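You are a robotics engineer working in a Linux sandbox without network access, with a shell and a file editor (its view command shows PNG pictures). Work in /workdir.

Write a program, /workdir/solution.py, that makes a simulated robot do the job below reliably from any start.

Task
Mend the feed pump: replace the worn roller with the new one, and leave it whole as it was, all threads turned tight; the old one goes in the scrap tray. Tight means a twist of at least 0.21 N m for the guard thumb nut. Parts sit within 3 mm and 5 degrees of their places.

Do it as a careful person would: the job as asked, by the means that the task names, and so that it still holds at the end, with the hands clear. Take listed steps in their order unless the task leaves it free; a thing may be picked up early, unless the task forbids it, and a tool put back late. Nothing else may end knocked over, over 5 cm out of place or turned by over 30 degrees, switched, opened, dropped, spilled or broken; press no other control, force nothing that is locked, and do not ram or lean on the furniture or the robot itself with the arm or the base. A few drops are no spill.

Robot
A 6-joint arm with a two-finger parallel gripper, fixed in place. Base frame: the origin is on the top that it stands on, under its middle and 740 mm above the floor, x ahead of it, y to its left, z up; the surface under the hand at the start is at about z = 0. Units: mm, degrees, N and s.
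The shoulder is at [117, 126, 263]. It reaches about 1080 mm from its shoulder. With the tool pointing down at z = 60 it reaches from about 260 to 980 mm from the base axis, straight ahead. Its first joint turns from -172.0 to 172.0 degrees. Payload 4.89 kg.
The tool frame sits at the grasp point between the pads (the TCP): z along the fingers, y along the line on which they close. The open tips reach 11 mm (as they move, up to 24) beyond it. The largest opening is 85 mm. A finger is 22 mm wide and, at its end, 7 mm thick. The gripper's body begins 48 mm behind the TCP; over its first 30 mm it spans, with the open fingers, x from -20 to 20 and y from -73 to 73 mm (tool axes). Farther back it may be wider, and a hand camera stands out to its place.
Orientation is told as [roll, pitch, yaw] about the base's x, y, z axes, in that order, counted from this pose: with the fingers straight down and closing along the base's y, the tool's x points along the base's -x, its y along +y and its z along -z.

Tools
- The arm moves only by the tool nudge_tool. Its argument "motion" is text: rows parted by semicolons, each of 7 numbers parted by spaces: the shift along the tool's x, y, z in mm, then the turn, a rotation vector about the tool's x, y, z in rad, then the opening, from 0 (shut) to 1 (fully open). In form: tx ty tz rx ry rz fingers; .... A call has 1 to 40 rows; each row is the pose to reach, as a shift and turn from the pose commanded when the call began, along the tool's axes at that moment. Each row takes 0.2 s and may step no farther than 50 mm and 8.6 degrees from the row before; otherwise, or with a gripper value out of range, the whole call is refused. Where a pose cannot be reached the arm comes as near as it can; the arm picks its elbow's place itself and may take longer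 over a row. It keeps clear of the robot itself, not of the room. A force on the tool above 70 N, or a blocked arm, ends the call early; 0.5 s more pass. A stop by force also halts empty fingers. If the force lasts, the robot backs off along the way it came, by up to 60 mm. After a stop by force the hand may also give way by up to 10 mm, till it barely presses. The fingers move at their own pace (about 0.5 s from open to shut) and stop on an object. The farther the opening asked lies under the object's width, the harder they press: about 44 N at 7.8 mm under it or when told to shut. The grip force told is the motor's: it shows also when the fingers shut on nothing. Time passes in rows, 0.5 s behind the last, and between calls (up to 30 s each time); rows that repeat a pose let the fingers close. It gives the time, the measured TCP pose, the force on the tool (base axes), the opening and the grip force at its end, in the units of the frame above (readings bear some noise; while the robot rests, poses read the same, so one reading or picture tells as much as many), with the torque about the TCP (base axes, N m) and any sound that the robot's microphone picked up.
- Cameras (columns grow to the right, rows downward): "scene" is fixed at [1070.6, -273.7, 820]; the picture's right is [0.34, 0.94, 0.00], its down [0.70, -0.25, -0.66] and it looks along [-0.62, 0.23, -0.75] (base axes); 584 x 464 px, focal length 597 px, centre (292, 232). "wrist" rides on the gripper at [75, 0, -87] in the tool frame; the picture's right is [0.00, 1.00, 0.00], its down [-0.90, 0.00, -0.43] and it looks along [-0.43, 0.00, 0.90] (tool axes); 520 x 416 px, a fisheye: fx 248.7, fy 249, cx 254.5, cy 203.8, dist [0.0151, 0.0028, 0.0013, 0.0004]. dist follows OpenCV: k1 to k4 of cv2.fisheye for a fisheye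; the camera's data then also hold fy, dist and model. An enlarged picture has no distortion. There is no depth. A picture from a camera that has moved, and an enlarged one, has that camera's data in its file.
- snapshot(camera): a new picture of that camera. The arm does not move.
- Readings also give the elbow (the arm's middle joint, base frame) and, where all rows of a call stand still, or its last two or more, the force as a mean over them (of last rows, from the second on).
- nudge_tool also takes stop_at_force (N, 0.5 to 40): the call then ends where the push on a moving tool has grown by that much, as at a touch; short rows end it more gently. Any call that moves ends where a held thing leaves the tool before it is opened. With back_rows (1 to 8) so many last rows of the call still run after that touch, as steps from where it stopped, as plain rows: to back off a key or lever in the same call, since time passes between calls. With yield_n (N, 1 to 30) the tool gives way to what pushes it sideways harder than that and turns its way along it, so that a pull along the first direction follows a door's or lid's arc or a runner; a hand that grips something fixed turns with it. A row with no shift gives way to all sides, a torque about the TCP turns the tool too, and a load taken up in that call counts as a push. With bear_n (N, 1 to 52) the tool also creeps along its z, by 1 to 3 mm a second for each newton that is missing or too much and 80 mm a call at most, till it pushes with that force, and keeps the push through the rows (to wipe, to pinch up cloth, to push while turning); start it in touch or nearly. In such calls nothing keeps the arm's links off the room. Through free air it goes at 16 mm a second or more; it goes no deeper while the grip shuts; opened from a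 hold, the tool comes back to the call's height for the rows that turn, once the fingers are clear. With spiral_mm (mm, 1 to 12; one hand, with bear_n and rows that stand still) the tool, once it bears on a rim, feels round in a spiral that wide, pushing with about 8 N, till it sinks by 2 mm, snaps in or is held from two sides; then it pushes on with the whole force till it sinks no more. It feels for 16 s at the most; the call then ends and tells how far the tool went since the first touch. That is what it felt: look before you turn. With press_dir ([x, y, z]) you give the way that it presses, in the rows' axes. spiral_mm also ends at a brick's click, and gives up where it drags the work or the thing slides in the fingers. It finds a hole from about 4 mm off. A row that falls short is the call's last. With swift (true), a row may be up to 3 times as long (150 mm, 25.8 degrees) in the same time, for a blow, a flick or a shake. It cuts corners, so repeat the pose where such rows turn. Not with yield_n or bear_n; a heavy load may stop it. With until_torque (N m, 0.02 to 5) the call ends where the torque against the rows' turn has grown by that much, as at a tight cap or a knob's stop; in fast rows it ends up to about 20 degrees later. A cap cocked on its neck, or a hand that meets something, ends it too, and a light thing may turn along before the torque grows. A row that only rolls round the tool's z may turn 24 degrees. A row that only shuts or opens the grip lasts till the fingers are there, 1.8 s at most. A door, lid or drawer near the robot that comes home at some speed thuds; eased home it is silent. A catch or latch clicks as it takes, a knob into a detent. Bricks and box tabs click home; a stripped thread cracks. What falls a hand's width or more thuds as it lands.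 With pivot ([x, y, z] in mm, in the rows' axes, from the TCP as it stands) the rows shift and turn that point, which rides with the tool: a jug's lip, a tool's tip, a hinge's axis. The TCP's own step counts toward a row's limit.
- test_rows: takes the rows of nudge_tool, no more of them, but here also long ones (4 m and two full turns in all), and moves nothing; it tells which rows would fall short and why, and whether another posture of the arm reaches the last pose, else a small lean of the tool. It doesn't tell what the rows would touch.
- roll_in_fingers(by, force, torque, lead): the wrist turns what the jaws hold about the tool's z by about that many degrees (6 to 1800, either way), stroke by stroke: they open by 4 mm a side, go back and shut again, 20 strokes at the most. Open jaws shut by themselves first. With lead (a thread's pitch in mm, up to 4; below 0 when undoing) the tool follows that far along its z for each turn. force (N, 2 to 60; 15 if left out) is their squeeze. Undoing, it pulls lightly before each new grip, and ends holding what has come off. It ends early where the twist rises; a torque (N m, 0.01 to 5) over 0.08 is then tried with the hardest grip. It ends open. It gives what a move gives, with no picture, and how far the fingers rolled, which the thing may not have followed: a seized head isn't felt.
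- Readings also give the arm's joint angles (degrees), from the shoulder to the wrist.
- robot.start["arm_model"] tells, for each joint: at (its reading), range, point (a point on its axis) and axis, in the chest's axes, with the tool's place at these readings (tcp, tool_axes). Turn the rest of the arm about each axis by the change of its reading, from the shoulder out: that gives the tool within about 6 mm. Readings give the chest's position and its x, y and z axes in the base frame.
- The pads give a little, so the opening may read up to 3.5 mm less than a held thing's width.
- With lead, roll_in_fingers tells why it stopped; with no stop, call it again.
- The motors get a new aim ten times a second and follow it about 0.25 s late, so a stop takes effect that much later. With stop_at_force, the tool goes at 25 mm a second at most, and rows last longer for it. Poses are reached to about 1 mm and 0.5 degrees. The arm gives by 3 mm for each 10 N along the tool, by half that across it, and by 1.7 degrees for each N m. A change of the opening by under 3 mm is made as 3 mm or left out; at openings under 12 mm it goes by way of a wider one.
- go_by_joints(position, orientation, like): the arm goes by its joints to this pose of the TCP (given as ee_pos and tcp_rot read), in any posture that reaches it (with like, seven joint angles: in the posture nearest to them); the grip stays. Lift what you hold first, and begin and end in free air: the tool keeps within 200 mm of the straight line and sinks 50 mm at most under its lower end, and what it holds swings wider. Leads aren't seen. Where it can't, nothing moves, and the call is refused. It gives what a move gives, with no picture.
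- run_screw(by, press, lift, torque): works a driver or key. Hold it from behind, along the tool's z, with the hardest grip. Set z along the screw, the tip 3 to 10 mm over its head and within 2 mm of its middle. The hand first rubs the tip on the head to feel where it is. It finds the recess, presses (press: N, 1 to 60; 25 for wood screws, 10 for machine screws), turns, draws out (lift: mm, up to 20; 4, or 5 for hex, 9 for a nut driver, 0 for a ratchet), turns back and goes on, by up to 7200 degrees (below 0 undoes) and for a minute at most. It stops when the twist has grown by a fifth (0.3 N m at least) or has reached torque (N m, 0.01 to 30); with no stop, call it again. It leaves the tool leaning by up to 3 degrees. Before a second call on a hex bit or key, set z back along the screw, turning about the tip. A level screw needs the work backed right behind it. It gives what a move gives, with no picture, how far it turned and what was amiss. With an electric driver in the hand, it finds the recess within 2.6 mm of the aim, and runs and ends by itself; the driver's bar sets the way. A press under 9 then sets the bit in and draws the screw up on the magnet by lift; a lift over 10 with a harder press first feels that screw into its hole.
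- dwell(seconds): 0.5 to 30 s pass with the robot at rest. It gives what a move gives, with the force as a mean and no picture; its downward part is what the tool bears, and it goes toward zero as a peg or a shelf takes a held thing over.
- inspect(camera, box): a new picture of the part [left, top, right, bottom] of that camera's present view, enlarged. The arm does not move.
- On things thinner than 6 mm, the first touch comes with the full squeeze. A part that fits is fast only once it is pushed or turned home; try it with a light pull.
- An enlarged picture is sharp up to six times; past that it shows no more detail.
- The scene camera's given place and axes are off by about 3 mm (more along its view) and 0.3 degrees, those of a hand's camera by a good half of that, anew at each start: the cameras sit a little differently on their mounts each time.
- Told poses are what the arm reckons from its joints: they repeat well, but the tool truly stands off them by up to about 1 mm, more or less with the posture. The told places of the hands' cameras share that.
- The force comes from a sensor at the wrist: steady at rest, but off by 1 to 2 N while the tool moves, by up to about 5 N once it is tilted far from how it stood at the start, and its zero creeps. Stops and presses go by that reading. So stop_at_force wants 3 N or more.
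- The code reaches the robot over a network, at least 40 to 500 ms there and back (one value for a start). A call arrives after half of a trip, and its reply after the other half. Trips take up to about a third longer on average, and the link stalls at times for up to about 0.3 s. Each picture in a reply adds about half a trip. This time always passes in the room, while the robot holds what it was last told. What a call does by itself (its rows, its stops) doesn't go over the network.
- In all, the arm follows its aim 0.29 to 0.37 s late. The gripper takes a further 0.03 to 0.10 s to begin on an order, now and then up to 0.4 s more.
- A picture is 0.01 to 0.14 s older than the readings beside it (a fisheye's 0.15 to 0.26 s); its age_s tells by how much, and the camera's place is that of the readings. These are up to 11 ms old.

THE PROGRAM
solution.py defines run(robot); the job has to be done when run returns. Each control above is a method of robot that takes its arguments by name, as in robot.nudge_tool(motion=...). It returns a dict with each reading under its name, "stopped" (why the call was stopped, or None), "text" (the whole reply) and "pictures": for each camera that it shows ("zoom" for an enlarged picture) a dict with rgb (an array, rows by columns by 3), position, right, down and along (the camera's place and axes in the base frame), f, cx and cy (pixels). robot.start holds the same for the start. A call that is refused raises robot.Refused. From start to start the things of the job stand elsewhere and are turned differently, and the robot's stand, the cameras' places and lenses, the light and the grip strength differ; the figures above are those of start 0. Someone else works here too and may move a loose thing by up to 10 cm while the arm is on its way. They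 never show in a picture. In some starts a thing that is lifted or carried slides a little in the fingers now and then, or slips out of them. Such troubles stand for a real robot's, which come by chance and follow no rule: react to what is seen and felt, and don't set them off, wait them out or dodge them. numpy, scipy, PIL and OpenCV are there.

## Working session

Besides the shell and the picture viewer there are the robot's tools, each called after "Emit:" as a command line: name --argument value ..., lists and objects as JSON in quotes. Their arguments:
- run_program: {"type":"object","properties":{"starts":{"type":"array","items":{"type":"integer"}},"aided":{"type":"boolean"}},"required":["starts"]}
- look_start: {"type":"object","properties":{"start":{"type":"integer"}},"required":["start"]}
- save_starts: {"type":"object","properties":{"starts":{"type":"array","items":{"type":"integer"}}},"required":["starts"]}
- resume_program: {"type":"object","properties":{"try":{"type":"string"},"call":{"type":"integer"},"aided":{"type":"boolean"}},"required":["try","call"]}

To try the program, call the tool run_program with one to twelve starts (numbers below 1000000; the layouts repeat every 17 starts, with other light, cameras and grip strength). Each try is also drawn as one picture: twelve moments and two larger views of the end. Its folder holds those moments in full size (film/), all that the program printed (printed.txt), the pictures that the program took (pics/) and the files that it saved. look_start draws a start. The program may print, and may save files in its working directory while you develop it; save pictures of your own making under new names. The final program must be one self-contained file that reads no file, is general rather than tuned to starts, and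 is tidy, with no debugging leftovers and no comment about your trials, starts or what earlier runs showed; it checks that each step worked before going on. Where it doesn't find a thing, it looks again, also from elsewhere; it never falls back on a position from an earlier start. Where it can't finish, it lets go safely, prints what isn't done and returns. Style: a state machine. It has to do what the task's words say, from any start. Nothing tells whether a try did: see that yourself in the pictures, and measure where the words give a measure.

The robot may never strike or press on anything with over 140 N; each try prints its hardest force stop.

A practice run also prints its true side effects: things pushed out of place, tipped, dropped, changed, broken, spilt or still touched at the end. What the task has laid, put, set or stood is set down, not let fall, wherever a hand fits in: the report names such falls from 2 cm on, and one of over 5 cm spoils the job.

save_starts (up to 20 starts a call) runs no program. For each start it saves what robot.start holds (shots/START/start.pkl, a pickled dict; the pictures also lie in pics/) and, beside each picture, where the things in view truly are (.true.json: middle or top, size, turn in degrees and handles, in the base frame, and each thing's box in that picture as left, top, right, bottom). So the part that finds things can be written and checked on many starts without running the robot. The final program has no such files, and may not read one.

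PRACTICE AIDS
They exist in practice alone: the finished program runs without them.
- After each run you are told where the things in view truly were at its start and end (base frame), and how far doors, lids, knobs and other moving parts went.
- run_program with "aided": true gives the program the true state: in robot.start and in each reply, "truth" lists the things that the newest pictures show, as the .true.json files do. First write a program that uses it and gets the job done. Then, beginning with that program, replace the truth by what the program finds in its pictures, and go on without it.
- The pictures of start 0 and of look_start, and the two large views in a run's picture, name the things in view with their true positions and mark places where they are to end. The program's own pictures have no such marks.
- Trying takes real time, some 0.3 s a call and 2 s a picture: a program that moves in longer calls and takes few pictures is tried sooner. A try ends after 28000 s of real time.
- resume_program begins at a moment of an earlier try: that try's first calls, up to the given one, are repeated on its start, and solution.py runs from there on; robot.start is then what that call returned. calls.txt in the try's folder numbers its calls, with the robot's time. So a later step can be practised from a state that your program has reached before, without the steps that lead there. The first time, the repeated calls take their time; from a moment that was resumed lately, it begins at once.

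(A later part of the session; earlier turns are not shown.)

Emit:
run_program --starts '[3076,4006,4023]'

```text
start 3076: the program ran to its end; ended at 610 s after 328 calls; force stops 0; side effects: none; picture: runs/038_start3076/film.png
truly, at the start (base frame, mm): feed pump drive middle [442.0, 1.0, 69.0], turned -14.0 degrees; roller middle [422.0, -5.0, 73.0], turned -14.0 degrees; roller middle [267.0, -139.0, 13.0], turned 140.0 degrees; rotor spider middle [443.0, 6.0, 97.0], turned -14.0 degrees; rotor guard middle [442.0, 1.0, 125.0], turned -14.0 degrees; guard thumb nut middle [378.0, 17.0, 128.0], turned -14.0 degrees; guard thumb nut middle [506.0, -14.0, 128.0], turned -14.0 degrees; worn roller middle [457.0, -13.0, 73.0], turned -14.0 degrees; scrap tray inside top [731.0, -31.0, 4.0], turned 21.0 degrees
truly, at the end (base frame, mm): feed pump drive middle [442.0, 2.0, 69.0], turned -14.0 degrees; roller middle [447.0, 22.0, 73.0], turned -14.0 degrees; roller middle [422.0, -4.0, 73.0], turned -14.0 degrees; roller middle [457.0, -13.0, 73.0], turned 158.0 degrees; rotor spider middle [443.0, 7.0, 97.0], turned -14.0 degrees; rotor guard middle [443.0, 1.0, 124.0], turned -14.0 degrees; guard thumb nut middle [378.0, 17.0, 128.0], turned 103.0 degrees; guard thumb nut middle [506.0, -14.0, 128.0], turned -168.0 degrees; worn roller middle [731.0, -33.0, 17.0], turned -17.0 degrees; scrap tray inside top [731.0, -31.0, 4.0], turned 21.0 degrees; scrap tray middle [731.0, -31.0, 15.0], turned 21.0 degrees; feed pump leaflet middle [601.0, 258.0, 133.0], turned 11.0 degrees
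the thumb nut 1 is tight: 0.44 N m
the thumb nut 2 is tight: 0.52 N m
The pump is mended.

start 4006: the program ran to its end; ended at 850 s after 392 calls; force stops 0; side effects: none; picture: runs/038_start4006/film.png
truly, at the start (base frame, mm): feed pump drive middle [547.0, -63.0, 69.0], turned -50.0 degrees; roller middle [563.0, -50.0, 73.0], turned -50.0 degrees; roller middle [527.0, -56.0, 73.0], turned -50.0 degrees; roller middle [318.0, -130.0, 13.0], turned 69.0 degrees; rotor spider middle [551.0, -60.0, 97.0], turned -50.0 degrees; rotor guard middle [547.0, -63.0, 125.0], turned -50.0 degrees; guard thumb nut middle [505.0, -13.0, 128.0], turned -50.0 degrees; guard thumb nut middle [590.0, -114.0, 128.0], turned -50.0 degrees; worn roller middle [551.0, -84.0, 73.0], turned -50.0 degrees; scrap tray inside top [781.0, -23.0, 4.0], turned -27.0 degrees
truly, at the end (base frame, mm): feed pump drive middle [547.0, -63.0, 69.0], turned -50.0 degrees; roller middle [563.0, -50.0, 73.0], turned -50.0 degrees; roller middle [527.0, -57.0, 73.0], turned -50.0 degrees; roller middle [550.0, -84.0, 73.0], turned 65.0 degrees; rotor spider middle [551.0, -60.0, 97.0], turned -50.0 degrees; rotor guard middle [546.0, -64.0, 124.0], turned -50.0 degrees; guard thumb nut middle [504.0, -13.0, 128.0], turned 30.0 degrees; guard thumb nut middle [589.0, -114.0, 128.0], turned 17.0 degrees; worn roller middle [781.0, -24.0, 17.0], turned -42.0 degrees; scrap tray inside top [781.0, -23.0, 4.0], turned -27.0 degrees; scrap tray middle [781.0, -23.0, 15.0], turned -27.0 degrees; feed pump leaflet middle [582.0, 255.0, 133.0], turned 15.0 degrees
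the guard has left the fingers
the thumb nut 1 is tight: 0.46 N m
the thumb nut 2 has left the fingers
the thumb nut 2 is tight: 0.65 N m
The pump is mended.

start 4023: the program ran to its end; ended at 575 s after 311 calls; force stops 0; side effects: none; picture: runs/038_start4023/film.png
truly, at the start (base frame, mm): feed pump drive middle [547.0, -63.0, 69.0], turned -50.0 degrees; roller middle [563.0, -50.0, 73.0], turned -50.0 degrees; roller middle [527.0, -56.0, 73.0], turned -50.0 degrees; roller middle [318.0, -130.0, 13.0], turned 69.0 degrees; rotor spider middle [551.0, -60.0, 97.0], turned -50.0 degrees; rotor guard middle [547.0, -63.0, 125.0], turned -50.0 degrees; guard thumb nut middle [505.0, -13.0, 128.0], turned -50.0 degrees; guard thumb nut middle [590.0, -114.0, 128.0], turned -50.0 degrees; worn roller middle [551.0, -84.0, 73.0], turned -50.0 degrees; scrap tray inside top [781.0, -23.0, 4.0], turned -27.0 degrees
truly, at the end (base frame, mm): feed pump drive middle [547.0, -64.0, 69.0], turned -50.0 degrees; roller middle [563.0, -50.0, 73.0], turned -50.0 degrees; roller middle [527.0, -56.0, 73.0], turned -50.0 degrees; roller middle [551.0, -84.0, 73.0], turned 49.0 degrees; rotor spider middle [551.0, -60.0, 97.0], turned -50.0 degrees; rotor guard middle [548.0, -64.0, 124.0], turned -50.0 degrees; guard thumb nut middle [504.0, -13.0, 128.0], turned 107.0 degrees; guard thumb nut middle [589.0, -114.0, 128.0], turned -86.0 degrees; worn roller middle [781.0, -24.0, 17.0], turned -43.0 degrees; scrap tray inside top [781.0, -23.0, 4.0], turned -27.0 degrees; scrap tray middle [781.0, -23.0, 15.0], turned -27.0 degrees; feed pump leaflet middle [582.0, 255.0, 133.0], turned 15.0 degrees
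the spider is not where it was
the thumb nut 1 is tight: 0.49 N m
the thumb nut 2 is tight: 0.45 N m
The pump is mended.
```

View /workdir/runs/038_start4006/film.png

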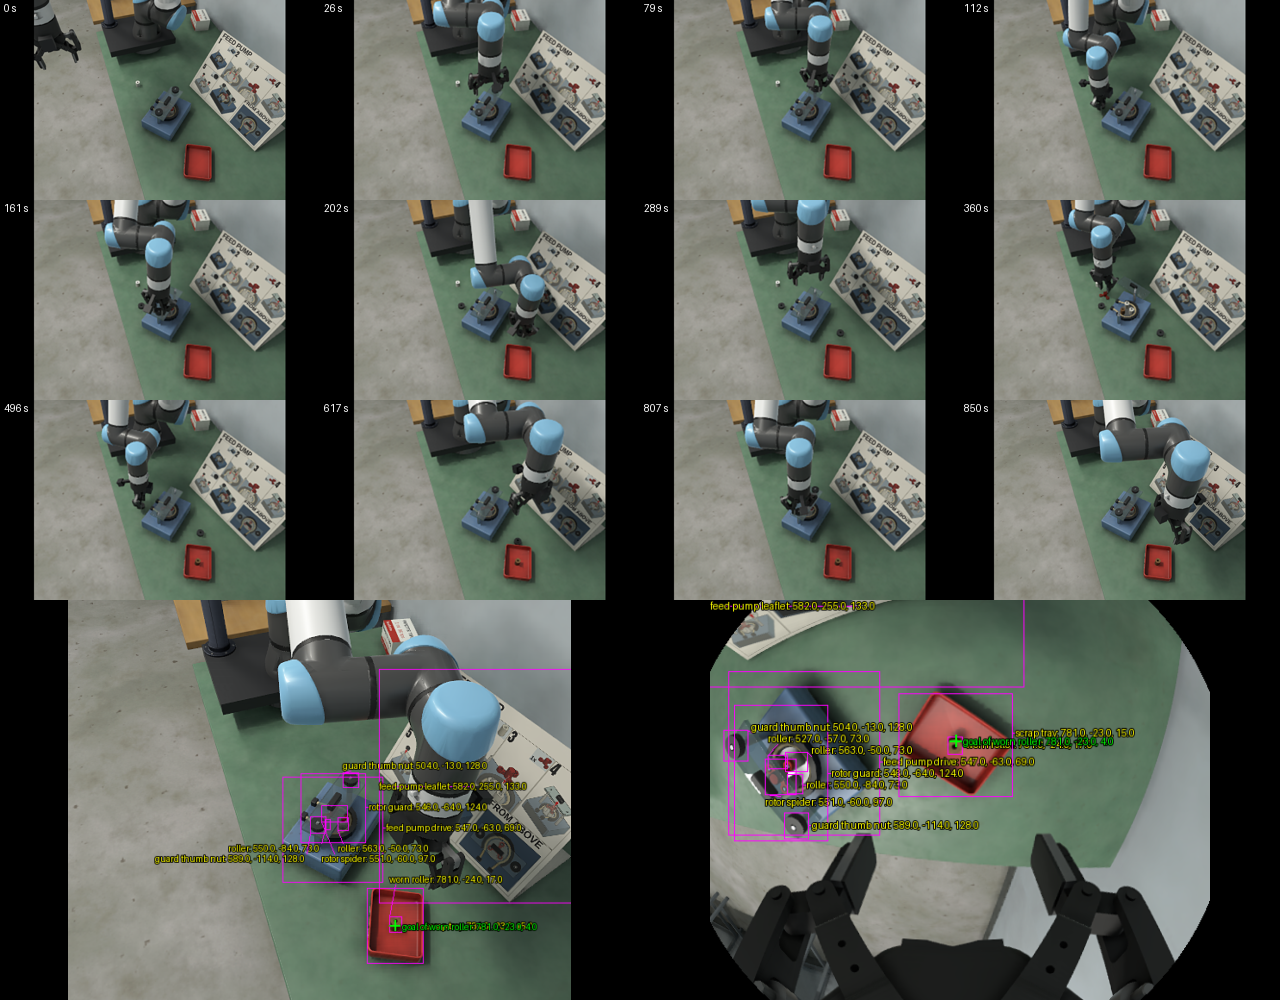

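```bash
cd /workdir; cat runs/038_start4006/printed.txt; wc -l runs/038_start4006/calls.txt; head -5 runs/038_start4006/calls.txt | cut -c1-200
```

```text
the guard has left the fingers
the thumb nut 1 is tight: 0.46 N m
the thumb nut 2 has left the fingers
the thumb nut 2 is tight: 0.65 N m
The pump is mended.
392 runs/038_start4006/calls.txt
1 1.7 s test_rows
2 4.6 s nudge_tool
3 5.0 s snapshot
4 5.6 s inspect
5 8.3 s inspect
```

Emit:
run_program --starts '[3078,3079,3080,3081,3082,3083,3084,3085,3086,3087,3088,3089]'

```text
start 3078: the program ran to its end; ended at 575 s after 266 calls; force stops 0; side effects: none; picture: runs/039_start3078/film.png
truly, at the start (base frame, mm): feed pump drive middle [499.0, -277.0, 69.0], turned -7.0 degrees; roller middle [501.0, -257.0, 73.0], turned -7.0 degrees; roller middle [480.0, -286.0, 73.0], turned -7.0 degrees; roller middle [387.0, -437.0, 13.0], turned 141.0 degrees; rotor spider middle [500.0, -272.0, 97.0], turned -7.0 degrees; rotor guard middle [499.0, -277.0, 125.0], turned -7.0 degrees; guard thumb nut middle [433.0, -269.0, 128.0], turned -7.0 degrees; guard thumb nut middle [564.0, -286.0, 128.0], turned -7.0 degrees; worn roller middle [516.0, -290.0, 73.0], turned -7.0 degrees; scrap tray inside top [652.0, -436.0, 4.0], turned -21.0 degrees; feed pump leaflet middle [653.0, -34.0, 133.0], turned -43.0 degrees; scrap tray middle [652.0, -436.0, 15.0], turned -21.0 degrees
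truly, at the end (base frame, mm): feed pump drive middle [499.0, -277.0, 69.0], turned -7.0 degrees; roller middle [501.0, -256.0, 73.0], turned -7.0 degrees; roller middle [480.0, -285.0, 73.0], turned -7.0 degrees; roller middle [515.0, -290.0, 73.0], turned 165.0 degrees; rotor spider middle [499.0, -272.0, 97.0], turned -7.0 degrees; rotor guard middle [499.0, -278.0, 124.0], turned -7.0 degrees; guard thumb nut middle [433.0, -269.0, 128.0], turned 82.0 degrees; guard thumb nut middle [564.0, -285.0, 128.0], turned 67.0 degrees; worn roller middle [652.0, -436.0, 17.0], turned -12.0 degrees; scrap tray inside top [652.0, -436.0, 4.0], turned -21.0 degrees; scrap tray middle [652.0, -436.0, 15.0], turned -21.0 degrees; feed pump leaflet middle [653.0, -34.0, 133.0], turned -43.0 degrees
the thumb nut 1 is tight: 0.40 N m
the thumb nut 2 is tight: 0.41 N m
The pump is mended.

start 3079: the program ran to its end; ended at 1224 s after 502 calls; force stops 0; side effects: none; picture: runs/039_start3079/film.png
truly, at the start (base frame, mm): feed pump drive middle [570.0, -153.0, 69.0], turned 50.0 degrees; roller middle [554.0, -139.0, 73.0], turned 50.0 degrees; roller middle [567.0, -173.0, 73.0], turned 50.0 degrees; roller middle [326.0, -37.0, 13.0], turned 36.0 degrees; rotor spider middle [566.0, -149.0, 97.0], turned 50.0 degrees; rotor guard middle [570.0, -153.0, 125.0], turned 50.0 degrees; guard thumb nut middle [528.0, -203.0, 128.0], turned 50.0 degrees; guard thumb nut middle [612.0, -102.0, 128.0], turned 50.0 degrees; worn roller middle [590.0, -145.0, 73.0], turned 50.0 degrees; scrap tray inside top [793.0, -205.0, 4.0], turned -7.0 degrees
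truly, at the end (base frame, mm): feed pump drive middle [570.0, -152.0, 69.0], turned 51.0 degrees; roller middle [553.0, -139.0, 73.0], turned 51.0 degrees; roller middle [566.0, -173.0, 73.0], turned 50.0 degrees; roller middle [589.0, -145.0, 73.0], turned 132.0 degrees; rotor spider middle [566.0, -149.0, 97.0], turned 50.0 degrees; rotor guard middle [570.0, -152.0, 124.0], turned 51.0 degrees; guard thumb nut middle [528.0, -203.0, 128.0], turned 146.0 degrees; guard thumb nut middle [612.0, -101.0, 128.0], turned -31.0 degrees; worn roller middle [793.0, -204.0, 17.0], turned 45.0 degrees; scrap tray inside top [793.0, -205.0, 4.0], turned -7.0 degrees; scrap tray middle [793.0, -205.0, 15.0], turned -7.0 degrees
the guard has left the fingers
the thumb nut 1 is tight: 0.42 N m
the thumb nut 2 is tight: 0.41 N m
The pump is mended.

start 3080: the program ran to its end; ended at 584 s after 265 calls; force stops 0; side effects: none; picture: runs/039_start3080/film.png
truly, at the start (base frame, mm): feed pump drive middle [410.0, -203.0, 69.0], turned -4.0 degrees; roller middle [411.0, -182.0, 73.0], turned -4.0 degrees; roller middle [391.0, -212.0, 73.0], turned -4.0 degrees; roller middle [548.0, -118.0, 13.0], turned 121.0 degrees; rotor spider middle [410.0, -197.0, 97.0], turned -4.0 degrees; rotor guard middle [410.0, -203.0, 125.0], turned -4.0 degrees; guard thumb nut middle [344.0, -198.0, 128.0], turned -4.0 degrees; guard thumb nut middle [476.0, -207.0, 128.0], turned -4.0 degrees; worn roller middle [427.0, -214.0, 73.0], turned -4.0 degrees; scrap tray inside top [754.0, -127.0, 4.0], turned -18.0 degrees
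truly, at the end (base frame, mm): feed pump drive middle [410.0, -202.0, 69.0], turned -4.0 degrees; roller middle [411.0, -181.0, 73.0], turned -4.0 degrees; roller middle [391.0, -211.0, 73.0], turned -4.0 degrees; roller middle [427.0, -214.0, 73.0], turned 80.0 degrees; rotor spider middle [410.0, -197.0, 97.0], turned -4.0 degrees; rotor guard middle [410.0, -203.0, 124.0], turned -4.0 degrees; guard thumb nut middle [344.0, -198.0, 128.0], turned 109.0 degrees; guard thumb nut middle [475.0, -207.0, 128.0], turned -106.0 degrees; worn roller middle [754.0, -127.0, 17.0], turned 20.0 degrees; scrap tray inside top [754.0, -127.0, 4.0], turned -18.0 degrees; scrap tray middle [754.0, -127.0, 15.0], turned -18.0 degrees; feed pump leaflet middle [565.0, 177.0, 133.0], turned 21.0 degrees
the thumb nut 1 is tight: 0.44 N m
the thumb nut 2 is tight: 0.43 N m
The pump is mended.

start 3081: the program ran to its end; ended at 573 s after 308 calls; force stops 0; side effects: none; picture: runs/039_start3081/film.png
truly, at the start (base frame, mm): feed pump drive middle [472.0, -157.0, 69.0], turned 8.0 degrees; roller middle [469.0, -136.0, 73.0], turned 8.0 degrees; roller middle [456.0, -170.0, 73.0], turned 8.0 degrees; roller middle [273.0, -120.0, 13.0], turned -9.0 degrees; rotor spider middle [471.0, -152.0, 97.0], turned 8.0 degrees; rotor guard middle [472.0, -157.0, 125.0], turned 8.0 degrees; guard thumb nut middle [407.0, -166.0, 128.0], turned 8.0 degrees; guard thumb nut middle [538.0, -149.0, 128.0], turned 8.0 degrees; worn roller middle [492.0, -165.0, 73.0], turned 8.0 degrees; scrap tray inside top [735.0, -202.0, 4.0], turned -32.0 degrees; feed pump leaflet middle [667.0, 117.0, 133.0], turned -14.0 degrees
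truly, at the end (base frame, mm): feed pump drive middle [472.0, -157.0, 69.0], turned 7.0 degrees; roller middle [469.0, -136.0, 73.0], turned 7.0 degrees; roller middle [455.0, -170.0, 73.0], turned 7.0 degrees; roller middle [491.0, -165.0, 73.0], turned 11.0 degrees; rotor spider middle [471.0, -152.0, 97.0], turned 7.0 degrees; rotor guard middle [473.0, -157.0, 124.0], turned 7.0 degrees; guard thumb nut middle [407.0, -165.0, 128.0], turned 159.0 degrees; guard thumb nut middle [537.0, -148.0, 128.0], turned -29.0 degrees; worn roller middle [734.0, -204.0, 17.0], turned 7.0 degrees; scrap tray inside top [735.0, -202.0, 4.0], turned -32.0 degrees; scrap tray middle [735.0, -202.0, 15.0], turned -32.0 degrees; feed pump leaflet middle [667.0, 117.0, 133.0], turned -14.0 degrees
the thumb nut 1 is tight: 0.40 N m
the thumb nut 2 is tight: 0.43 N m
The pump is mended.

start 3082: the program ran to its end; ended at 583 s after 266 calls; force stops 0; side effects: none; picture: runs/039_start3082/film.png
truly, at the start (base frame, mm): feed pump drive middle [520.0, -151.0, 69.0], turned -48.0 degrees; roller middle [500.0, -144.0, 73.0], turned -48.0 degrees; roller middle [324.0, -273.0, 13.0], turned 86.0 degrees; rotor spider middle [524.0, -147.0, 97.0], turned -48.0 degrees; rotor guard middle [520.0, -151.0, 125.0], turned -48.0 degrees; guard thumb nut middle [475.0, -102.0, 128.0], turned -48.0 degrees; guard thumb nut middle [564.0, -200.0, 128.0], turned -48.0 degrees; worn roller middle [524.0, -171.0, 73.0], turned -48.0 degrees; scrap tray inside top [773.0, -50.0, 4.0], turned 19.0 degrees
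truly, at the end (base frame, mm): feed pump drive middle [520.0, -151.0, 69.0], turned -48.0 degrees; roller middle [535.0, -137.0, 73.0], turned -47.0 degrees; roller middle [499.0, -144.0, 73.0], turned -48.0 degrees; roller middle [524.0, -171.0, 73.0], turned 115.0 degrees; rotor spider middle [523.0, -147.0, 97.0], turned -47.0 degrees; rotor guard middle [519.0, -151.0, 124.0], turned -48.0 degrees; guard thumb nut middle [475.0, -102.0, 128.0], turned 9.0 degrees; guard thumb nut middle [564.0, -199.0, 128.0], turned -88.0 degrees; worn roller middle [773.0, -51.0, 17.0], turned -28.0 degrees; scrap tray inside top [773.0, -50.0, 4.0], turned 19.0 degrees; scrap tray middle [773.0, -50.0, 15.0], turned 19.0 degrees; feed pump leaflet middle [571.0, 193.0, 133.0], turned 4.0 degrees
the thumb nut 1 is tight: 0.41 N m
the thumb nut 2 is tight: 0.44 N m
The pump is mended.

start 3083: the program ran to its end; ended at 576 s after 289 calls; force stops 0; side effects: none; picture: runs/039_start3083/film.png
truly, at the start (base frame, mm): feed pump drive middle [508.0, -343.0, 69.0], turned -31.0 degrees; roller middle [519.0, -325.0, 73.0], turned -31.0 degrees; roller middle [487.0, -342.0, 73.0], turned -31.0 degrees; roller middle [346.0, -367.0, 13.0], turned 90.0 degrees; rotor spider middle [511.0, -338.0, 97.0], turned -31.0 degrees; rotor guard middle [508.0, -343.0, 125.0], turned -31.0 degrees; guard thumb nut middle [452.0, -308.0, 128.0], turned -31.0 degrees; guard thumb nut middle [565.0, -377.0, 128.0], turned -31.0 degrees; worn roller middle [518.0, -361.0, 73.0], turned -31.0 degrees; scrap tray inside top [650.0, -536.0, 4.0], turned -75.0 degrees; feed pump leaflet middle [730.0, -178.0, 133.0], turned -60.0 degrees
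truly, at the end (base frame, mm): feed pump drive middle [508.0, -342.0, 69.0], turned -31.0 degrees; roller middle [519.0, -325.0, 73.0], turned -31.0 degrees; roller middle [487.0, -342.0, 73.0], turned -31.0 degrees; roller middle [518.0, -361.0, 73.0], turned 28.0 degrees; rotor spider middle [511.0, -338.0, 97.0], turned -31.0 degrees; rotor guard middle [509.0, -343.0, 124.0], turned -31.0 degrees; guard thumb nut middle [452.0, -308.0, 128.0], turned 71.0 degrees; guard thumb nut middle [565.0, -377.0, 128.0], turned 44.0 degrees; worn roller middle [649.0, -536.0, 17.0], turned -39.0 degrees; scrap tray inside top [650.0, -536.0, 4.0], turned -75.0 degrees; scrap tray middle [650.0, -536.0, 15.0], turned -75.0 degrees; feed pump leaflet middle [730.0, -178.0, 133.0], turned -60.0 degrees
the spider is not where it was
the thumb nut 1 is tight: 0.47 N m
the thumb nut 2 is tight: 0.42 N m
The pump is mended.

start 3084: the program ran to its end; ended at 484 s after 264 calls; force stops 0; side effects: none; picture: runs/039_start3084/film.png
truly, at the start (base frame, mm): feed pump drive middle [588.0, -188.0, 69.0], turned 46.0 degrees; roller middle [573.0, -173.0, 73.0], turned 46.0 degrees; roller middle [583.0, -208.0, 73.0], turned 46.0 degrees; roller middle [314.0, -175.0, 13.0], turned 67.0 degrees; rotor spider middle [584.0, -184.0, 97.0], turned 46.0 degrees; rotor guard middle [588.0, -188.0, 125.0], turned 46.0 degrees; guard thumb nut middle [542.0, -235.0, 128.0], turned 46.0 degrees; guard thumb nut middle [634.0, -141.0, 128.0], turned 46.0 degrees; scrap tray inside top [847.0, -154.0, 4.0], turned 0.0 degrees
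truly, at the end (base frame, mm): feed pump drive middle [588.0, -188.0, 69.0], turned 46.0 degrees; roller middle [573.0, -173.0, 73.0], turned 46.0 degrees; roller middle [583.0, -208.0, 73.0], turned 46.0 degrees; roller middle [608.0, -182.0, 73.0], turned 98.0 degrees; rotor spider middle [584.0, -184.0, 97.0], turned 46.0 degrees; rotor guard middle [589.0, -187.0, 124.0], turned 46.0 degrees; guard thumb nut middle [542.0, -235.0, 128.0], turned 147.0 degrees; guard thumb nut middle [634.0, -140.0, 128.0], turned -29.0 degrees; worn roller middle [847.0, -154.0, 17.0], turned 59.0 degrees; scrap tray inside top [847.0, -154.0, 4.0], turned 0.0 degrees; scrap tray middle [847.0, -154.0, 15.0], turned 0.0 degrees; feed pump leaflet middle [594.0, 106.0, 133.0], turned -10.0 degrees
the thumb nut 1 is tight: 0.43 N m
the thumb nut 2 is tight: 0.57 N m
The pump is mended.

start 3085: the program ran to its end; ended at 1362 s after 919 calls; force stops 0; side effects: hp nut1 on the floor; picture: runs/039_start3085/film.png
truly, at the start (base frame, mm): feed pump drive middle [608.0, -243.0, 69.0], turned -3.0 degrees; roller middle [609.0, -222.0, 73.0], turned -3.0 degrees; roller middle [589.0, -252.0, 73.0], turned -3.0 degrees; roller middle [247.0, -315.0, 13.0], turned -167.0 degrees; rotor spider middle [608.0, -238.0, 97.0], turned -3.0 degrees; rotor guard middle [608.0, -243.0, 125.0], turned -3.0 degrees; guard thumb nut middle [542.0, -239.0, 128.0], turned -3.0 degrees; guard thumb nut middle [674.0, -247.0, 128.0], turned -3.0 degrees; worn roller middle [625.0, -255.0, 73.0], turned -3.0 degrees; scrap tray inside top [877.0, -256.0, 4.0], turned -35.0 degrees; feed pump leaflet middle [641.0, 81.0, 133.0], turned -21.0 degrees
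truly, at the end (base frame, mm): feed pump drive middle [608.0, -243.0, 69.0], turned -3.0 degrees; roller middle [609.0, -222.0, 73.0], turned -3.0 degrees; roller middle [589.0, -253.0, 73.0], turned -3.0 degrees; roller middle [625.0, -255.0, 73.0], turned 57.0 degrees; rotor spider middle [608.0, -238.0, 97.0], turned -3.0 degrees; rotor guard middle [608.0, -244.0, 125.0], turned -4.0 degrees; guard thumb nut middle [542.0, -239.0, 128.0], turned -176.0 degrees; guard thumb nut middle [-124.0, -448.0, -732.0], turned 50.0 degrees; worn roller middle [877.0, -256.0, 17.0], turned 3.0 degrees; scrap tray inside top [877.0, -256.0, 4.0], turned -35.0 degrees; scrap tray middle [877.0, -256.0, 15.0], turned -35.0 degrees
the new roller is not where it was
the thumb nut 1 is tight: 0.42 N m
the thumb nut 2 has left the fingers
the thumb nut 2 is not where it was
the thumb nut 2 is not where it was
the thumb nut 2 is not where it was
the thumb nut 2 is not where it was
the thumb nut 2 is not where it was
the thumb nut 2 is not where it was
the thumb nut 2 is not where it was
the thumb nut 2 has left the fingers
NOT DONE: the thumb nut 2 is not fitted

start 3086: the program ran to its end; ended at 611 s after 380 calls; force stops 0; side effects: none; picture: runs/039_start3086/film.png
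truly, at the start (base frame, mm): feed pump drive middle [484.0, -169.0, 69.0], turned 7.0 degrees; roller middle [481.0, -148.0, 73.0], turned 7.0 degrees; roller middle [467.0, -181.0, 73.0], turned 7.0 degrees; roller middle [270.0, -231.0, 13.0], turned -55.0 degrees; rotor spider middle [483.0, -163.0, 97.0], turned 7.0 degrees; rotor guard middle [484.0, -169.0, 125.0], turned 7.0 degrees; guard thumb nut middle [419.0, -177.0, 128.0], turned 7.0 degrees; guard thumb nut middle [550.0, -160.0, 128.0], turned 7.0 degrees; worn roller middle [503.0, -177.0, 73.0], turned 7.0 degrees; scrap tray inside top [729.0, -180.0, 4.0], turned -39.0 degrees; feed pump leaflet middle [465.0, 113.0, 133.0], turned 17.0 degrees
truly, at the end (base frame, mm): feed pump drive middle [484.0, -168.0, 69.0], turned 7.0 degrees; roller middle [481.0, -147.0, 73.0], turned 7.0 degrees; roller middle [467.0, -181.0, 73.0], turned 7.0 degrees; roller middle [503.0, -177.0, 73.0], turned 159.0 degrees; rotor spider middle [483.0, -163.0, 97.0], turned 6.0 degrees; rotor guard middle [484.0, -169.0, 124.0], turned 7.0 degrees; guard thumb nut middle [418.0, -176.0, 128.0], turned 132.0 degrees; guard thumb nut middle [549.0, -160.0, 128.0], turned -76.0 degrees; worn roller middle [728.0, -180.0, 17.0], turned 13.0 degrees; scrap tray inside top [729.0, -180.0, 4.0], turned -39.0 degrees; scrap tray middle [729.0, -180.0, 15.0], turned -39.0 degrees; feed pump leaflet middle [469.0, 112.0, 133.0], turned 18.0 degrees
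the new roller is not where it was
the thumb nut 1 is tight: 0.40 N m
the thumb nut 2 is tight: 0.44 N m
The pump is mended.

start 3087: the program ran to its end; ended at 501 s after 287 calls; force stops 0; side effects: none; picture: runs/039_start3087/film.png
truly, at the start (base frame, mm): feed pump drive middle [350.0, -388.0, 69.0], turned -36.0 degrees; roller middle [363.0, -371.0, 73.0], turned -36.0 degrees; roller middle [330.0, -386.0, 73.0], turned -36.0 degrees; roller middle [356.0, -226.0, 13.0], turned -95.0 degrees; rotor spider middle [353.0, -384.0, 97.0], turned -36.0 degrees; rotor guard middle [350.0, -388.0, 125.0], turned -36.0 degrees; guard thumb nut middle [297.0, -350.0, 128.0], turned -36.0 degrees; guard thumb nut middle [404.0, -426.0, 128.0], turned -36.0 degrees; worn roller middle [359.0, -407.0, 73.0], turned -36.0 degrees; scrap tray inside top [511.0, -533.0, 4.0], turned -78.0 degrees; feed pump leaflet middle [447.0, -83.0, 133.0], turned -43.0 degrees
truly, at the end (base frame, mm): feed pump drive middle [350.0, -388.0, 69.0], turned -36.0 degrees; roller middle [363.0, -371.0, 73.0], turned -36.0 degrees; roller middle [330.0, -386.0, 73.0], turned -36.0 degrees; roller middle [359.0, -407.0, 73.0], turned 153.0 degrees; rotor spider middle [353.0, -384.0, 97.0], turned -36.0 degrees; rotor guard middle [351.0, -388.0, 124.0], turned -36.0 degrees; guard thumb nut middle [297.0, -349.0, 128.0], turned 92.0 degrees; guard thumb nut middle [404.0, -426.0, 128.0], turned 58.0 degrees; worn roller middle [509.0, -533.0, 17.0], turned -38.0 degrees; scrap tray inside top [511.0, -533.0, 4.0], turned -78.0 degrees; scrap tray middle [511.0, -533.0, 15.0], turned -78.0 degrees
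the thumb nut 1 is tight: 0.40 N m
the thumb nut 2 is tight: 0.44 N m
The pump is mended.

start 3088: the program ran to its end; ended at 502 s after 279 calls; force stops 0; side effects: none; picture: runs/039_start3088/film.png
truly, at the start (base frame, mm): feed pump drive middle [547.0, -63.0, 69.0], turned -50.0 degrees; roller middle [563.0, -50.0, 73.0], turned -50.0 degrees; roller middle [527.0, -56.0, 73.0], turned -50.0 degrees; roller middle [318.0, -130.0, 13.0], turned 69.0 degrees; rotor spider middle [551.0, -60.0, 97.0], turned -50.0 degrees; rotor guard middle [547.0, -63.0, 125.0], turned -50.0 degrees; guard thumb nut middle [505.0, -13.0, 128.0], turned -50.0 degrees; guard thumb nut middle [590.0, -114.0, 128.0], turned -50.0 degrees; worn roller middle [551.0, -84.0, 73.0], turned -50.0 degrees; scrap tray inside top [781.0, -23.0, 4.0], turned -27.0 degrees
truly, at the end (base frame, mm): feed pump drive middle [547.0, -63.0, 69.0], turned -50.0 degrees; roller middle [563.0, -50.0, 73.0], turned -50.0 degrees; roller middle [527.0, -56.0, 73.0], turned -50.0 degrees; roller middle [551.0, -84.0, 73.0], turned 86.0 degrees; rotor spider middle [551.0, -60.0, 97.0], turned -50.0 degrees; rotor guard middle [546.0, -63.0, 124.0], turned -49.0 degrees; guard thumb nut middle [504.0, -13.0, 128.0], turned 25.0 degrees; guard thumb nut middle [589.0, -114.0, 128.0], turned -81.0 degrees; worn roller middle [781.0, -23.0, 17.0], turned -51.0 degrees; scrap tray inside top [781.0, -23.0, 4.0], turned -27.0 degrees; scrap tray middle [781.0, -23.0, 15.0], turned -27.0 degrees; feed pump leaflet middle [582.0, 255.0, 133.0], turned 15.0 degrees
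the new roller is not where it was
the thumb nut 1 is tight: 0.41 N m
the thumb nut 2 is tight: 0.42 N m
The pump is mended.

start 3089: the program ran to its end; ended at 583 s after 273 calls; force stops 0; side effects: none; picture: runs/039_start3089/film.png
truly, at the start (base frame, mm): feed pump drive middle [605.0, -157.0, 69.0], turned -24.0 degrees; roller middle [584.0, -159.0, 73.0], turned -24.0 degrees; roller middle [455.0, -158.0, 13.0], turned 104.0 degrees; rotor spider middle [607.0, -152.0, 97.0], turned -24.0 degrees; rotor guard middle [605.0, -157.0, 125.0], turned -24.0 degrees; guard thumb nut middle [545.0, -129.0, 128.0], turned -24.0 degrees; guard thumb nut middle [665.0, -184.0, 128.0], turned -24.0 degrees; worn roller middle [617.0, -174.0, 73.0], turned -24.0 degrees; scrap tray inside top [858.0, -171.0, 4.0], turned -1.0 degrees
truly, at the end (base frame, mm): feed pump drive middle [604.0, -157.0, 69.0], turned -24.0 degrees; roller middle [613.0, -138.0, 73.0], turned -24.0 degrees; roller middle [584.0, -159.0, 73.0], turned -24.0 degrees; roller middle [616.0, -174.0, 73.0], turned 60.0 degrees; rotor spider middle [606.0, -152.0, 97.0], turned -25.0 degrees; rotor guard middle [605.0, -157.0, 124.0], turned -25.0 degrees; guard thumb nut middle [544.0, -129.0, 128.0], turned 84.0 degrees; guard thumb nut middle [664.0, -184.0, 128.0], turned -92.0 degrees; worn roller middle [858.0, -171.0, 17.0], turned -17.0 degrees; scrap tray inside top [858.0, -171.0, 4.0], turned -1.0 degrees; scrap tray middle [858.0, -171.0, 15.0], turned -1.0 degrees; feed pump leaflet middle [586.0, 125.0, 133.0], turned 18.0 degrees
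the thumb nut 1 is tight: 0.46 N m
the thumb nut 2 is tight: 0.44 N m
The pump is mended.
```

```bash
cd /workdir; md5sum solution.py keep/v023.py; cat dev/io_.py; cat dev/debug.py; ls runs/039_start3085 | head; ls runs/039_start3085/pics | wc -l; ls runs/039_start3085/pics | head -5
```

```text
ac58ddfc5af87e89dbd0472245871164  solution.py
ac58ddfc5af87e89dbd0472245871164  keep/v023.py
import json, glob, pickle, numpy as np, cv2
def load(path):
    d = json.load(open(path[:-4] + '.json'))
    d['rgb'] = cv2.imread(path)[..., ::-1].copy()
    return d
def start(i):
    return pickle.load(open(f'/workdir/shots/{i}/start.pkl', 'rb'))
def truth(i):
    return json.load(open(f'/workdir/shots/{i}/pics/000_scene.true.json'))['things'] + json.load(open(f'/workdir/shots/{i}/pics/000_wrist.true.json'))['things']
def grid(ims, cols, path='/tmp/m.png', scale=1):
    ims = [cv2.cvtColor(i, cv2.COLOR_GRAY2RGB) if i.ndim == 2 else i for i in ims]
    if scale != 1: ims = [cv2.resize(i, None, fx=scale, fy=scale, interpolation=cv2.INTER_AREA if scale < 1 else cv2.INTER_LINEAR) for i in ims]
    h = max(i.shape[0] for i in ims); w = max(i.shape[1] for i in ims)
    W = np.zeros((h * ((len(ims) + cols - 1) // cols), w * cols, 3), np.uint8)
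    for k, i in enumerate(ims):
        W[h*(k//cols):h*(k//cols)+i.shape[0], w*(k%cols):w*(k%cols)+i.shape[1]] = i
    cv2.imwrite(path, W[..., ::-1])
import lib as L
from scipy.spatial.transform import Rotation as Rot
def reading_of(p, opening):
    """tool pose from the wrist camera's told pose"""
    A = np.array([p['right'], p['down'], p['along']]).T
    s, c = 0.4305, 0.9026
    B = np.array([[0, 1, 0], [-c, 0, -s], [-s, 0, c]]).T
    R = A @ B.T
    t = np.array(p['position']) - R @ [75, 0, -87]
    return {'ee_pos': t, 'tcp_rot': Rot.from_matrix(R @ L.DOWN).as_euler('xyz', degrees=True), 'gripper_width': opening}
def view(path, opening=85, mount=np.zeros(6)):
    p = load(path)
    hand = p['position'][2] < 600
    return L.View(p, reading_of(p, opening), np.array([75,0,-87.]) if hand else None, mount)
def draw(v, solids, m, scale=1, reach=3):
    im = v.rgb.astype(np.uint8).copy()
    im[~v.clear] = im[~v.clear] * 0.7 + np.array([50, 0, 50])
    im = cv2.resize(im, None, fx=scale, fy=scale, interpolation=cv2.INTER_CUBIC)
    if solids is None: return im
    o = L.Outline(v, solids, m)
    if len(o.points):
        off, st = o.nearest_edges(reach)
        for p, d, s in zip(o.pixels, off, st):
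            col = (0, 255, 0) if abs(d) < 0.7 and s > 0.025 else (255, 255, 0) if abs(d) < 1.2 and s > .025 else (255, 0, 0)
            q = np.rint((p + .5) * scale - .5).astype(int)
            cv2.circle(im, tuple(q.tolist()), 1 if scale > 1 else 0, col, -1)
    return im
import os
class Run:
    """views of a debug run"""
    def __init__(s, d):
        s.d = d; s.dbg = pickle.load(open(d + '/dbg.pkl', 'rb')); s.meta = s.dbg['views']
        s.files = []
        for f in sorted(glob.glob(d + '/pics/*.png')):
            if f.endswith('scene.png') and '000_' in f: continue
            j = json.load(open(f[:-4] + '.json'))
            s.files.append((f, j))
        s.file = {}
        used = set()
        for n in sorted(s.meta):
            p = s.meta[n][0]
            for f, j in s.files:
                if f not in used and np.allclose(j['position'], p['position'], atol=1e-3) and abs(j['f'] - p['f']) < 1e-2 and abs(j['cx'] - p['cx']) < 1e-2 and np.allclose(j['along'], p['along'], atol=1e-4):
                    s.file[n] = f; used.add(f); break
    def view(s, n, mount=None):
        p, reading, on_hand, m, truth, state, in_hand = s.meta[n]
        p = dict(p); p['rgb'] = cv2.imread(s.file[n])[..., ::-1].copy()
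        if on_hand is True: on_hand = np.array([75, 0, -86.2])
        if on_hand is False: on_hand, m = None, np.zeros(6)
        v = L.View(p, reading, on_hand, m if mount is None else mount)
        v.truth, v.state, v.in_hand, v.n, v.reading = truth, state, in_hand, n, reading
        return v
class Fake:
    class Refused(Exception): pass
    def __init__(s, start): s.start = start
    def test_rows(s, motion): return {'text': 'every row is in reach'}
def thaw(R, call, layout):
    name, z = R.dbg['saves'][call]
    job = L.Job(Fake(start(layout)))
    by = {t.name: t for t in [job.pump, job.tray, *job.parts]}
    for n, d in z['things'].items():
        for k, v in d.items(): setattr(by[n], k, v)
    job.to_remove = [by[n] for n in z['remove']]; job.to_fit = [by[n] for n in z['fit']]
    job.part = by.get(z['part']); job.in_hand = z['in_hand']
    job.arm.aim, job.arm.opening, job.arm.mount = z['aim'], z['opening'], z['mount']
    n = np.prod(L.Bench.SHAPE)
    job.bench.bare = np.unpackbits(z['bare'])[:n].reshape(L.Bench.SHAPE).astype(bool)
    job.bench.taken = np.unpackbits(z['taken'])[:n].reshape(L.Bench.SHAPE).astype(bool)
    job.bench.certain = np.unpackbits(z.get('certain', z['taken']))[:n].reshape(L.Bench.SHAPE).astype(bool)
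    if job.worn.seat is not None:
        job.pump.solids = L.DRIVE + [s for p in L.PINS if np.linalg.norm(job.worn.seat[:2, 3] - p) > 1 for s in L.placed(L.NEW_ROLLER[:1], L.flat(*p, L.ROLLER_Z))]
    job.surveyed = True
    return job
def benchmap(job, but=None):
    h = job.bench.heights(job.known(but))
    im = np.zeros(h.shape + (3,), np.uint8)
    im[job.bench.bare] = (0, 110, 0); im[job.bench.taken] = (70, 70, 70)
    im[h > 0] = (200, 200, 0); im[h > 29] = (255, 120, 0); im[h > 50] = (0, 0, 255); im[h > 200] = (255, 0, 0)
    return np.ascontiguousarray(im[::-1][170:620, 60:400])


# ======== dev instrumentation
import time as _time, os as _os, pickle as _pickle, sys as _sys
_N = [0]
_LOG = open('log.txt', 'w')
_say = print
def _log(*a):
    _say(*a, file=_LOG, flush=True)
def print(*a):
    if isinstance(a[0], Exception) and not isinstance(a[0], Trouble):
        import traceback; _log(traceback.format_exc())
    _log('>>', *a); _say('c%d' % _T.get('calls', 0), *a)
np.set_printoptions(suppress=True)
_T = {}
_plain_run = run
def _draw(v, solids, m, name):
    im = v.rgb.astype(np.uint8).copy()
    im[~v.clear] = im[~v.clear] * 0.8 + np.array([30, 0, 30])
    o = Outline(v, solids, m)
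    if len(o.points):
        off, st = o.nearest_edges(3)
        for p, d, s in zip(o.pixels, off, st):
            cv2.circle(im, tuple(np.rint(p).astype(int).tolist()), 1, (0, 255, 0) if abs(d) < 1.2 and s > .025 else (255, 0, 0), -1)
    cv2.imwrite(name, im[..., ::-1], [cv2.IMWRITE_JPEG_QUALITY, 80])
_fit_init = Fit.__init__
def _fit(self, views, solids, m, *a, **k):
    _fit_init(self, views, solids, m, *a, **k)
    _N[0] += 1
    _log('      fit#%d %s pic%d match %.2f seen %.2f p %s yaw %.1f tilt %.1f moved %s' % (_N[0], solids[0].group, getattr(views[0], 'n', -1), self.match, self.seen, self.pose[:3, 3].round(1), yaw_of(self.pose), tilt_of(self.pose), (self.pose - m)[:3, 3].round(1)), ('mount %s %s' % (self.mount[:3].round(2), np.degrees(self.mount[3:]).round(2))) if k.get('mount') is not None else '')
    if _T.get('draw', True) and self.match > 0.3:
        _draw(views[0], solids, self.pose, 'fit_%03d.jpg' % _N[0])
Fit.__init__ = _fit
_view_init = View.__init__
def _view(self, picture, reading, on_hand=None, mount=np.zeros(6)):
    _view_init(self, picture, reading, on_hand, mount)
    self.n = _T.get('calls', 0)
    _T.setdefault('views', {})[self.n] = ({k: v for k, v in picture.items() if k != 'rgb'}, {k: reading[k] for k in ('ee_pos', 'tcp_rot', 'gripper_width')}, on_hand, mount, _T.get('truth'), _T.get('state'), None if _T.get('job') is None else _T['job'].in_hand)
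View.__init__ = _view
class _Spy:
    def __init__(s, robot):
        s._r = robot; s.start = robot.start; s.Refused = robot.Refused
    def __getattr__(s, name):
        f = getattr(s._r, name)
        def call(**k):
            r = f(**k)
            _T['calls'] = _T.get('calls', 0) + 1
            if r.get('truth'): _T['truth'] = r['truth']
            if name not in ('snapshot', 'inspect', 'test_rows'):
                extra = [l for l in r['text'].split('\n') if l.split(':')[0] not in ('clock', 'ee_pos', 'tcp_rot', 'contact_force', 'ft_torque', 'gripper_width', 'grip_force', 'joint angles', 'elbow', 'chest position', 'chest axes', 'mean force', "joints allow a turn about the tool's z of")]
                _log('    c%d t%.0f n%d %s p%s r%s F%s Tz %.2f w%.1f j6 %.0f %s' % (_T['calls'], r['clock'], k.get('motion', '').count(';') + 1, {a: b for a, b in k.items() if a != 'motion'} or '', r['ee_pos'], r['tcp_rot'], r['contact_force'], r['ft_torque'][2], r['gripper_width'], r['joint angles'][-1], ' | '.join(extra).replace("the commanded pose now lies on the row's line, as far along as the tool got", 'LINE').replace('the force on the tool changed by as much as was asked', 'FORCE')))
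            elif r.get('truth'):
                now = sorted((t['name'][-9:], t['centre'], t['yaw'], t['tilt']) for t in r['truth'] if 'centre' in t)
                seen = _T.setdefault('seen', set())
                new = [t for t in now if str(t) not in seen]
                seen.update(str(t) for t in now)
                if new: _log('      truth', ' '.join('%s%s/%d/%d' % (n, [int(v) for v in c], y, t) for n, c, y, t in new))
            return r
        return call
def _trace(name):
    f = getattr(Job, name)
    def g(self, *a, **k):
        _T['state'] = (name, self.part and self.part.name); _T['job'] = self
        _log('STATE', name, self.part and self.part.name, 'c%d' % _T.get('calls', 0), 'cpu %.0f' % _time.process_time())
        if not a:
            keep = self.robot, self.arm.robot, self.arm.lens
            self.robot = self.arm.robot = self.arm.lens = None
            _T.setdefault('saves', {}).setdefault(_T.get('calls', 0), (name, _freeze(self)))
            self.robot, self.arm.robot, self.arm.lens = keep
        return f(self, *a, **k)
    g.__name__ = name
    setattr(Job, name, g)
def _freeze(job):
    things = {t.name: {k: v for k, v in vars(t).items() if k in ('pose', 'seat', 'fitted', 'first_hold', 'lift')} for t in [job.pump, job.tray, *job.parts]}
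    import copy
    return copy.deepcopy(dict(things=things, remove=[p.name for p in job.to_remove], fit=[p.name for p in job.to_fit], part=job.part and job.part.name, in_hand=job.in_hand, aim=job.arm.aim, opening=job.arm.opening, mount=job.arm.mount, bare=np.packbits(job.bench.bare), taken=np.packbits(job.bench.taken), certain=np.packbits(job.bench.certain), extra={k: v for k, v in vars(job).items() if k in ('axis', 'gripped')}))
for _n in ('survey', 'calibrate', 'unscrew', 'tell_worn', 'lift_off', 'park', 'scrap', 'fetch', 'slip_on', 'screw_on', 'finish', 'retrieve', 'tighten', 'check_seat', 'stand_up', 'inspect_work', 'regrip', 'find_again', 'give_up', 'locate', 'push_free', 'check_all'):
    if hasattr(Job, _n): _trace(_n)
MOST_VISITS = 5
def run(robot):
    try:
        _plain_run(_Spy(robot))
    except Exception:
        import traceback; _log(traceback.format_exc()); raise
    finally:
        _pickle.dump({k: _T.get(k) for k in ('views', 'saves')}, open('dbg.pkl', 'wb'))
calls.txt
film
film.png
pics
printed.txt
solution.py
958
000_scene.json
000_scene.png
000_wrist.json
000_wrist.png
003_wrist.json
```

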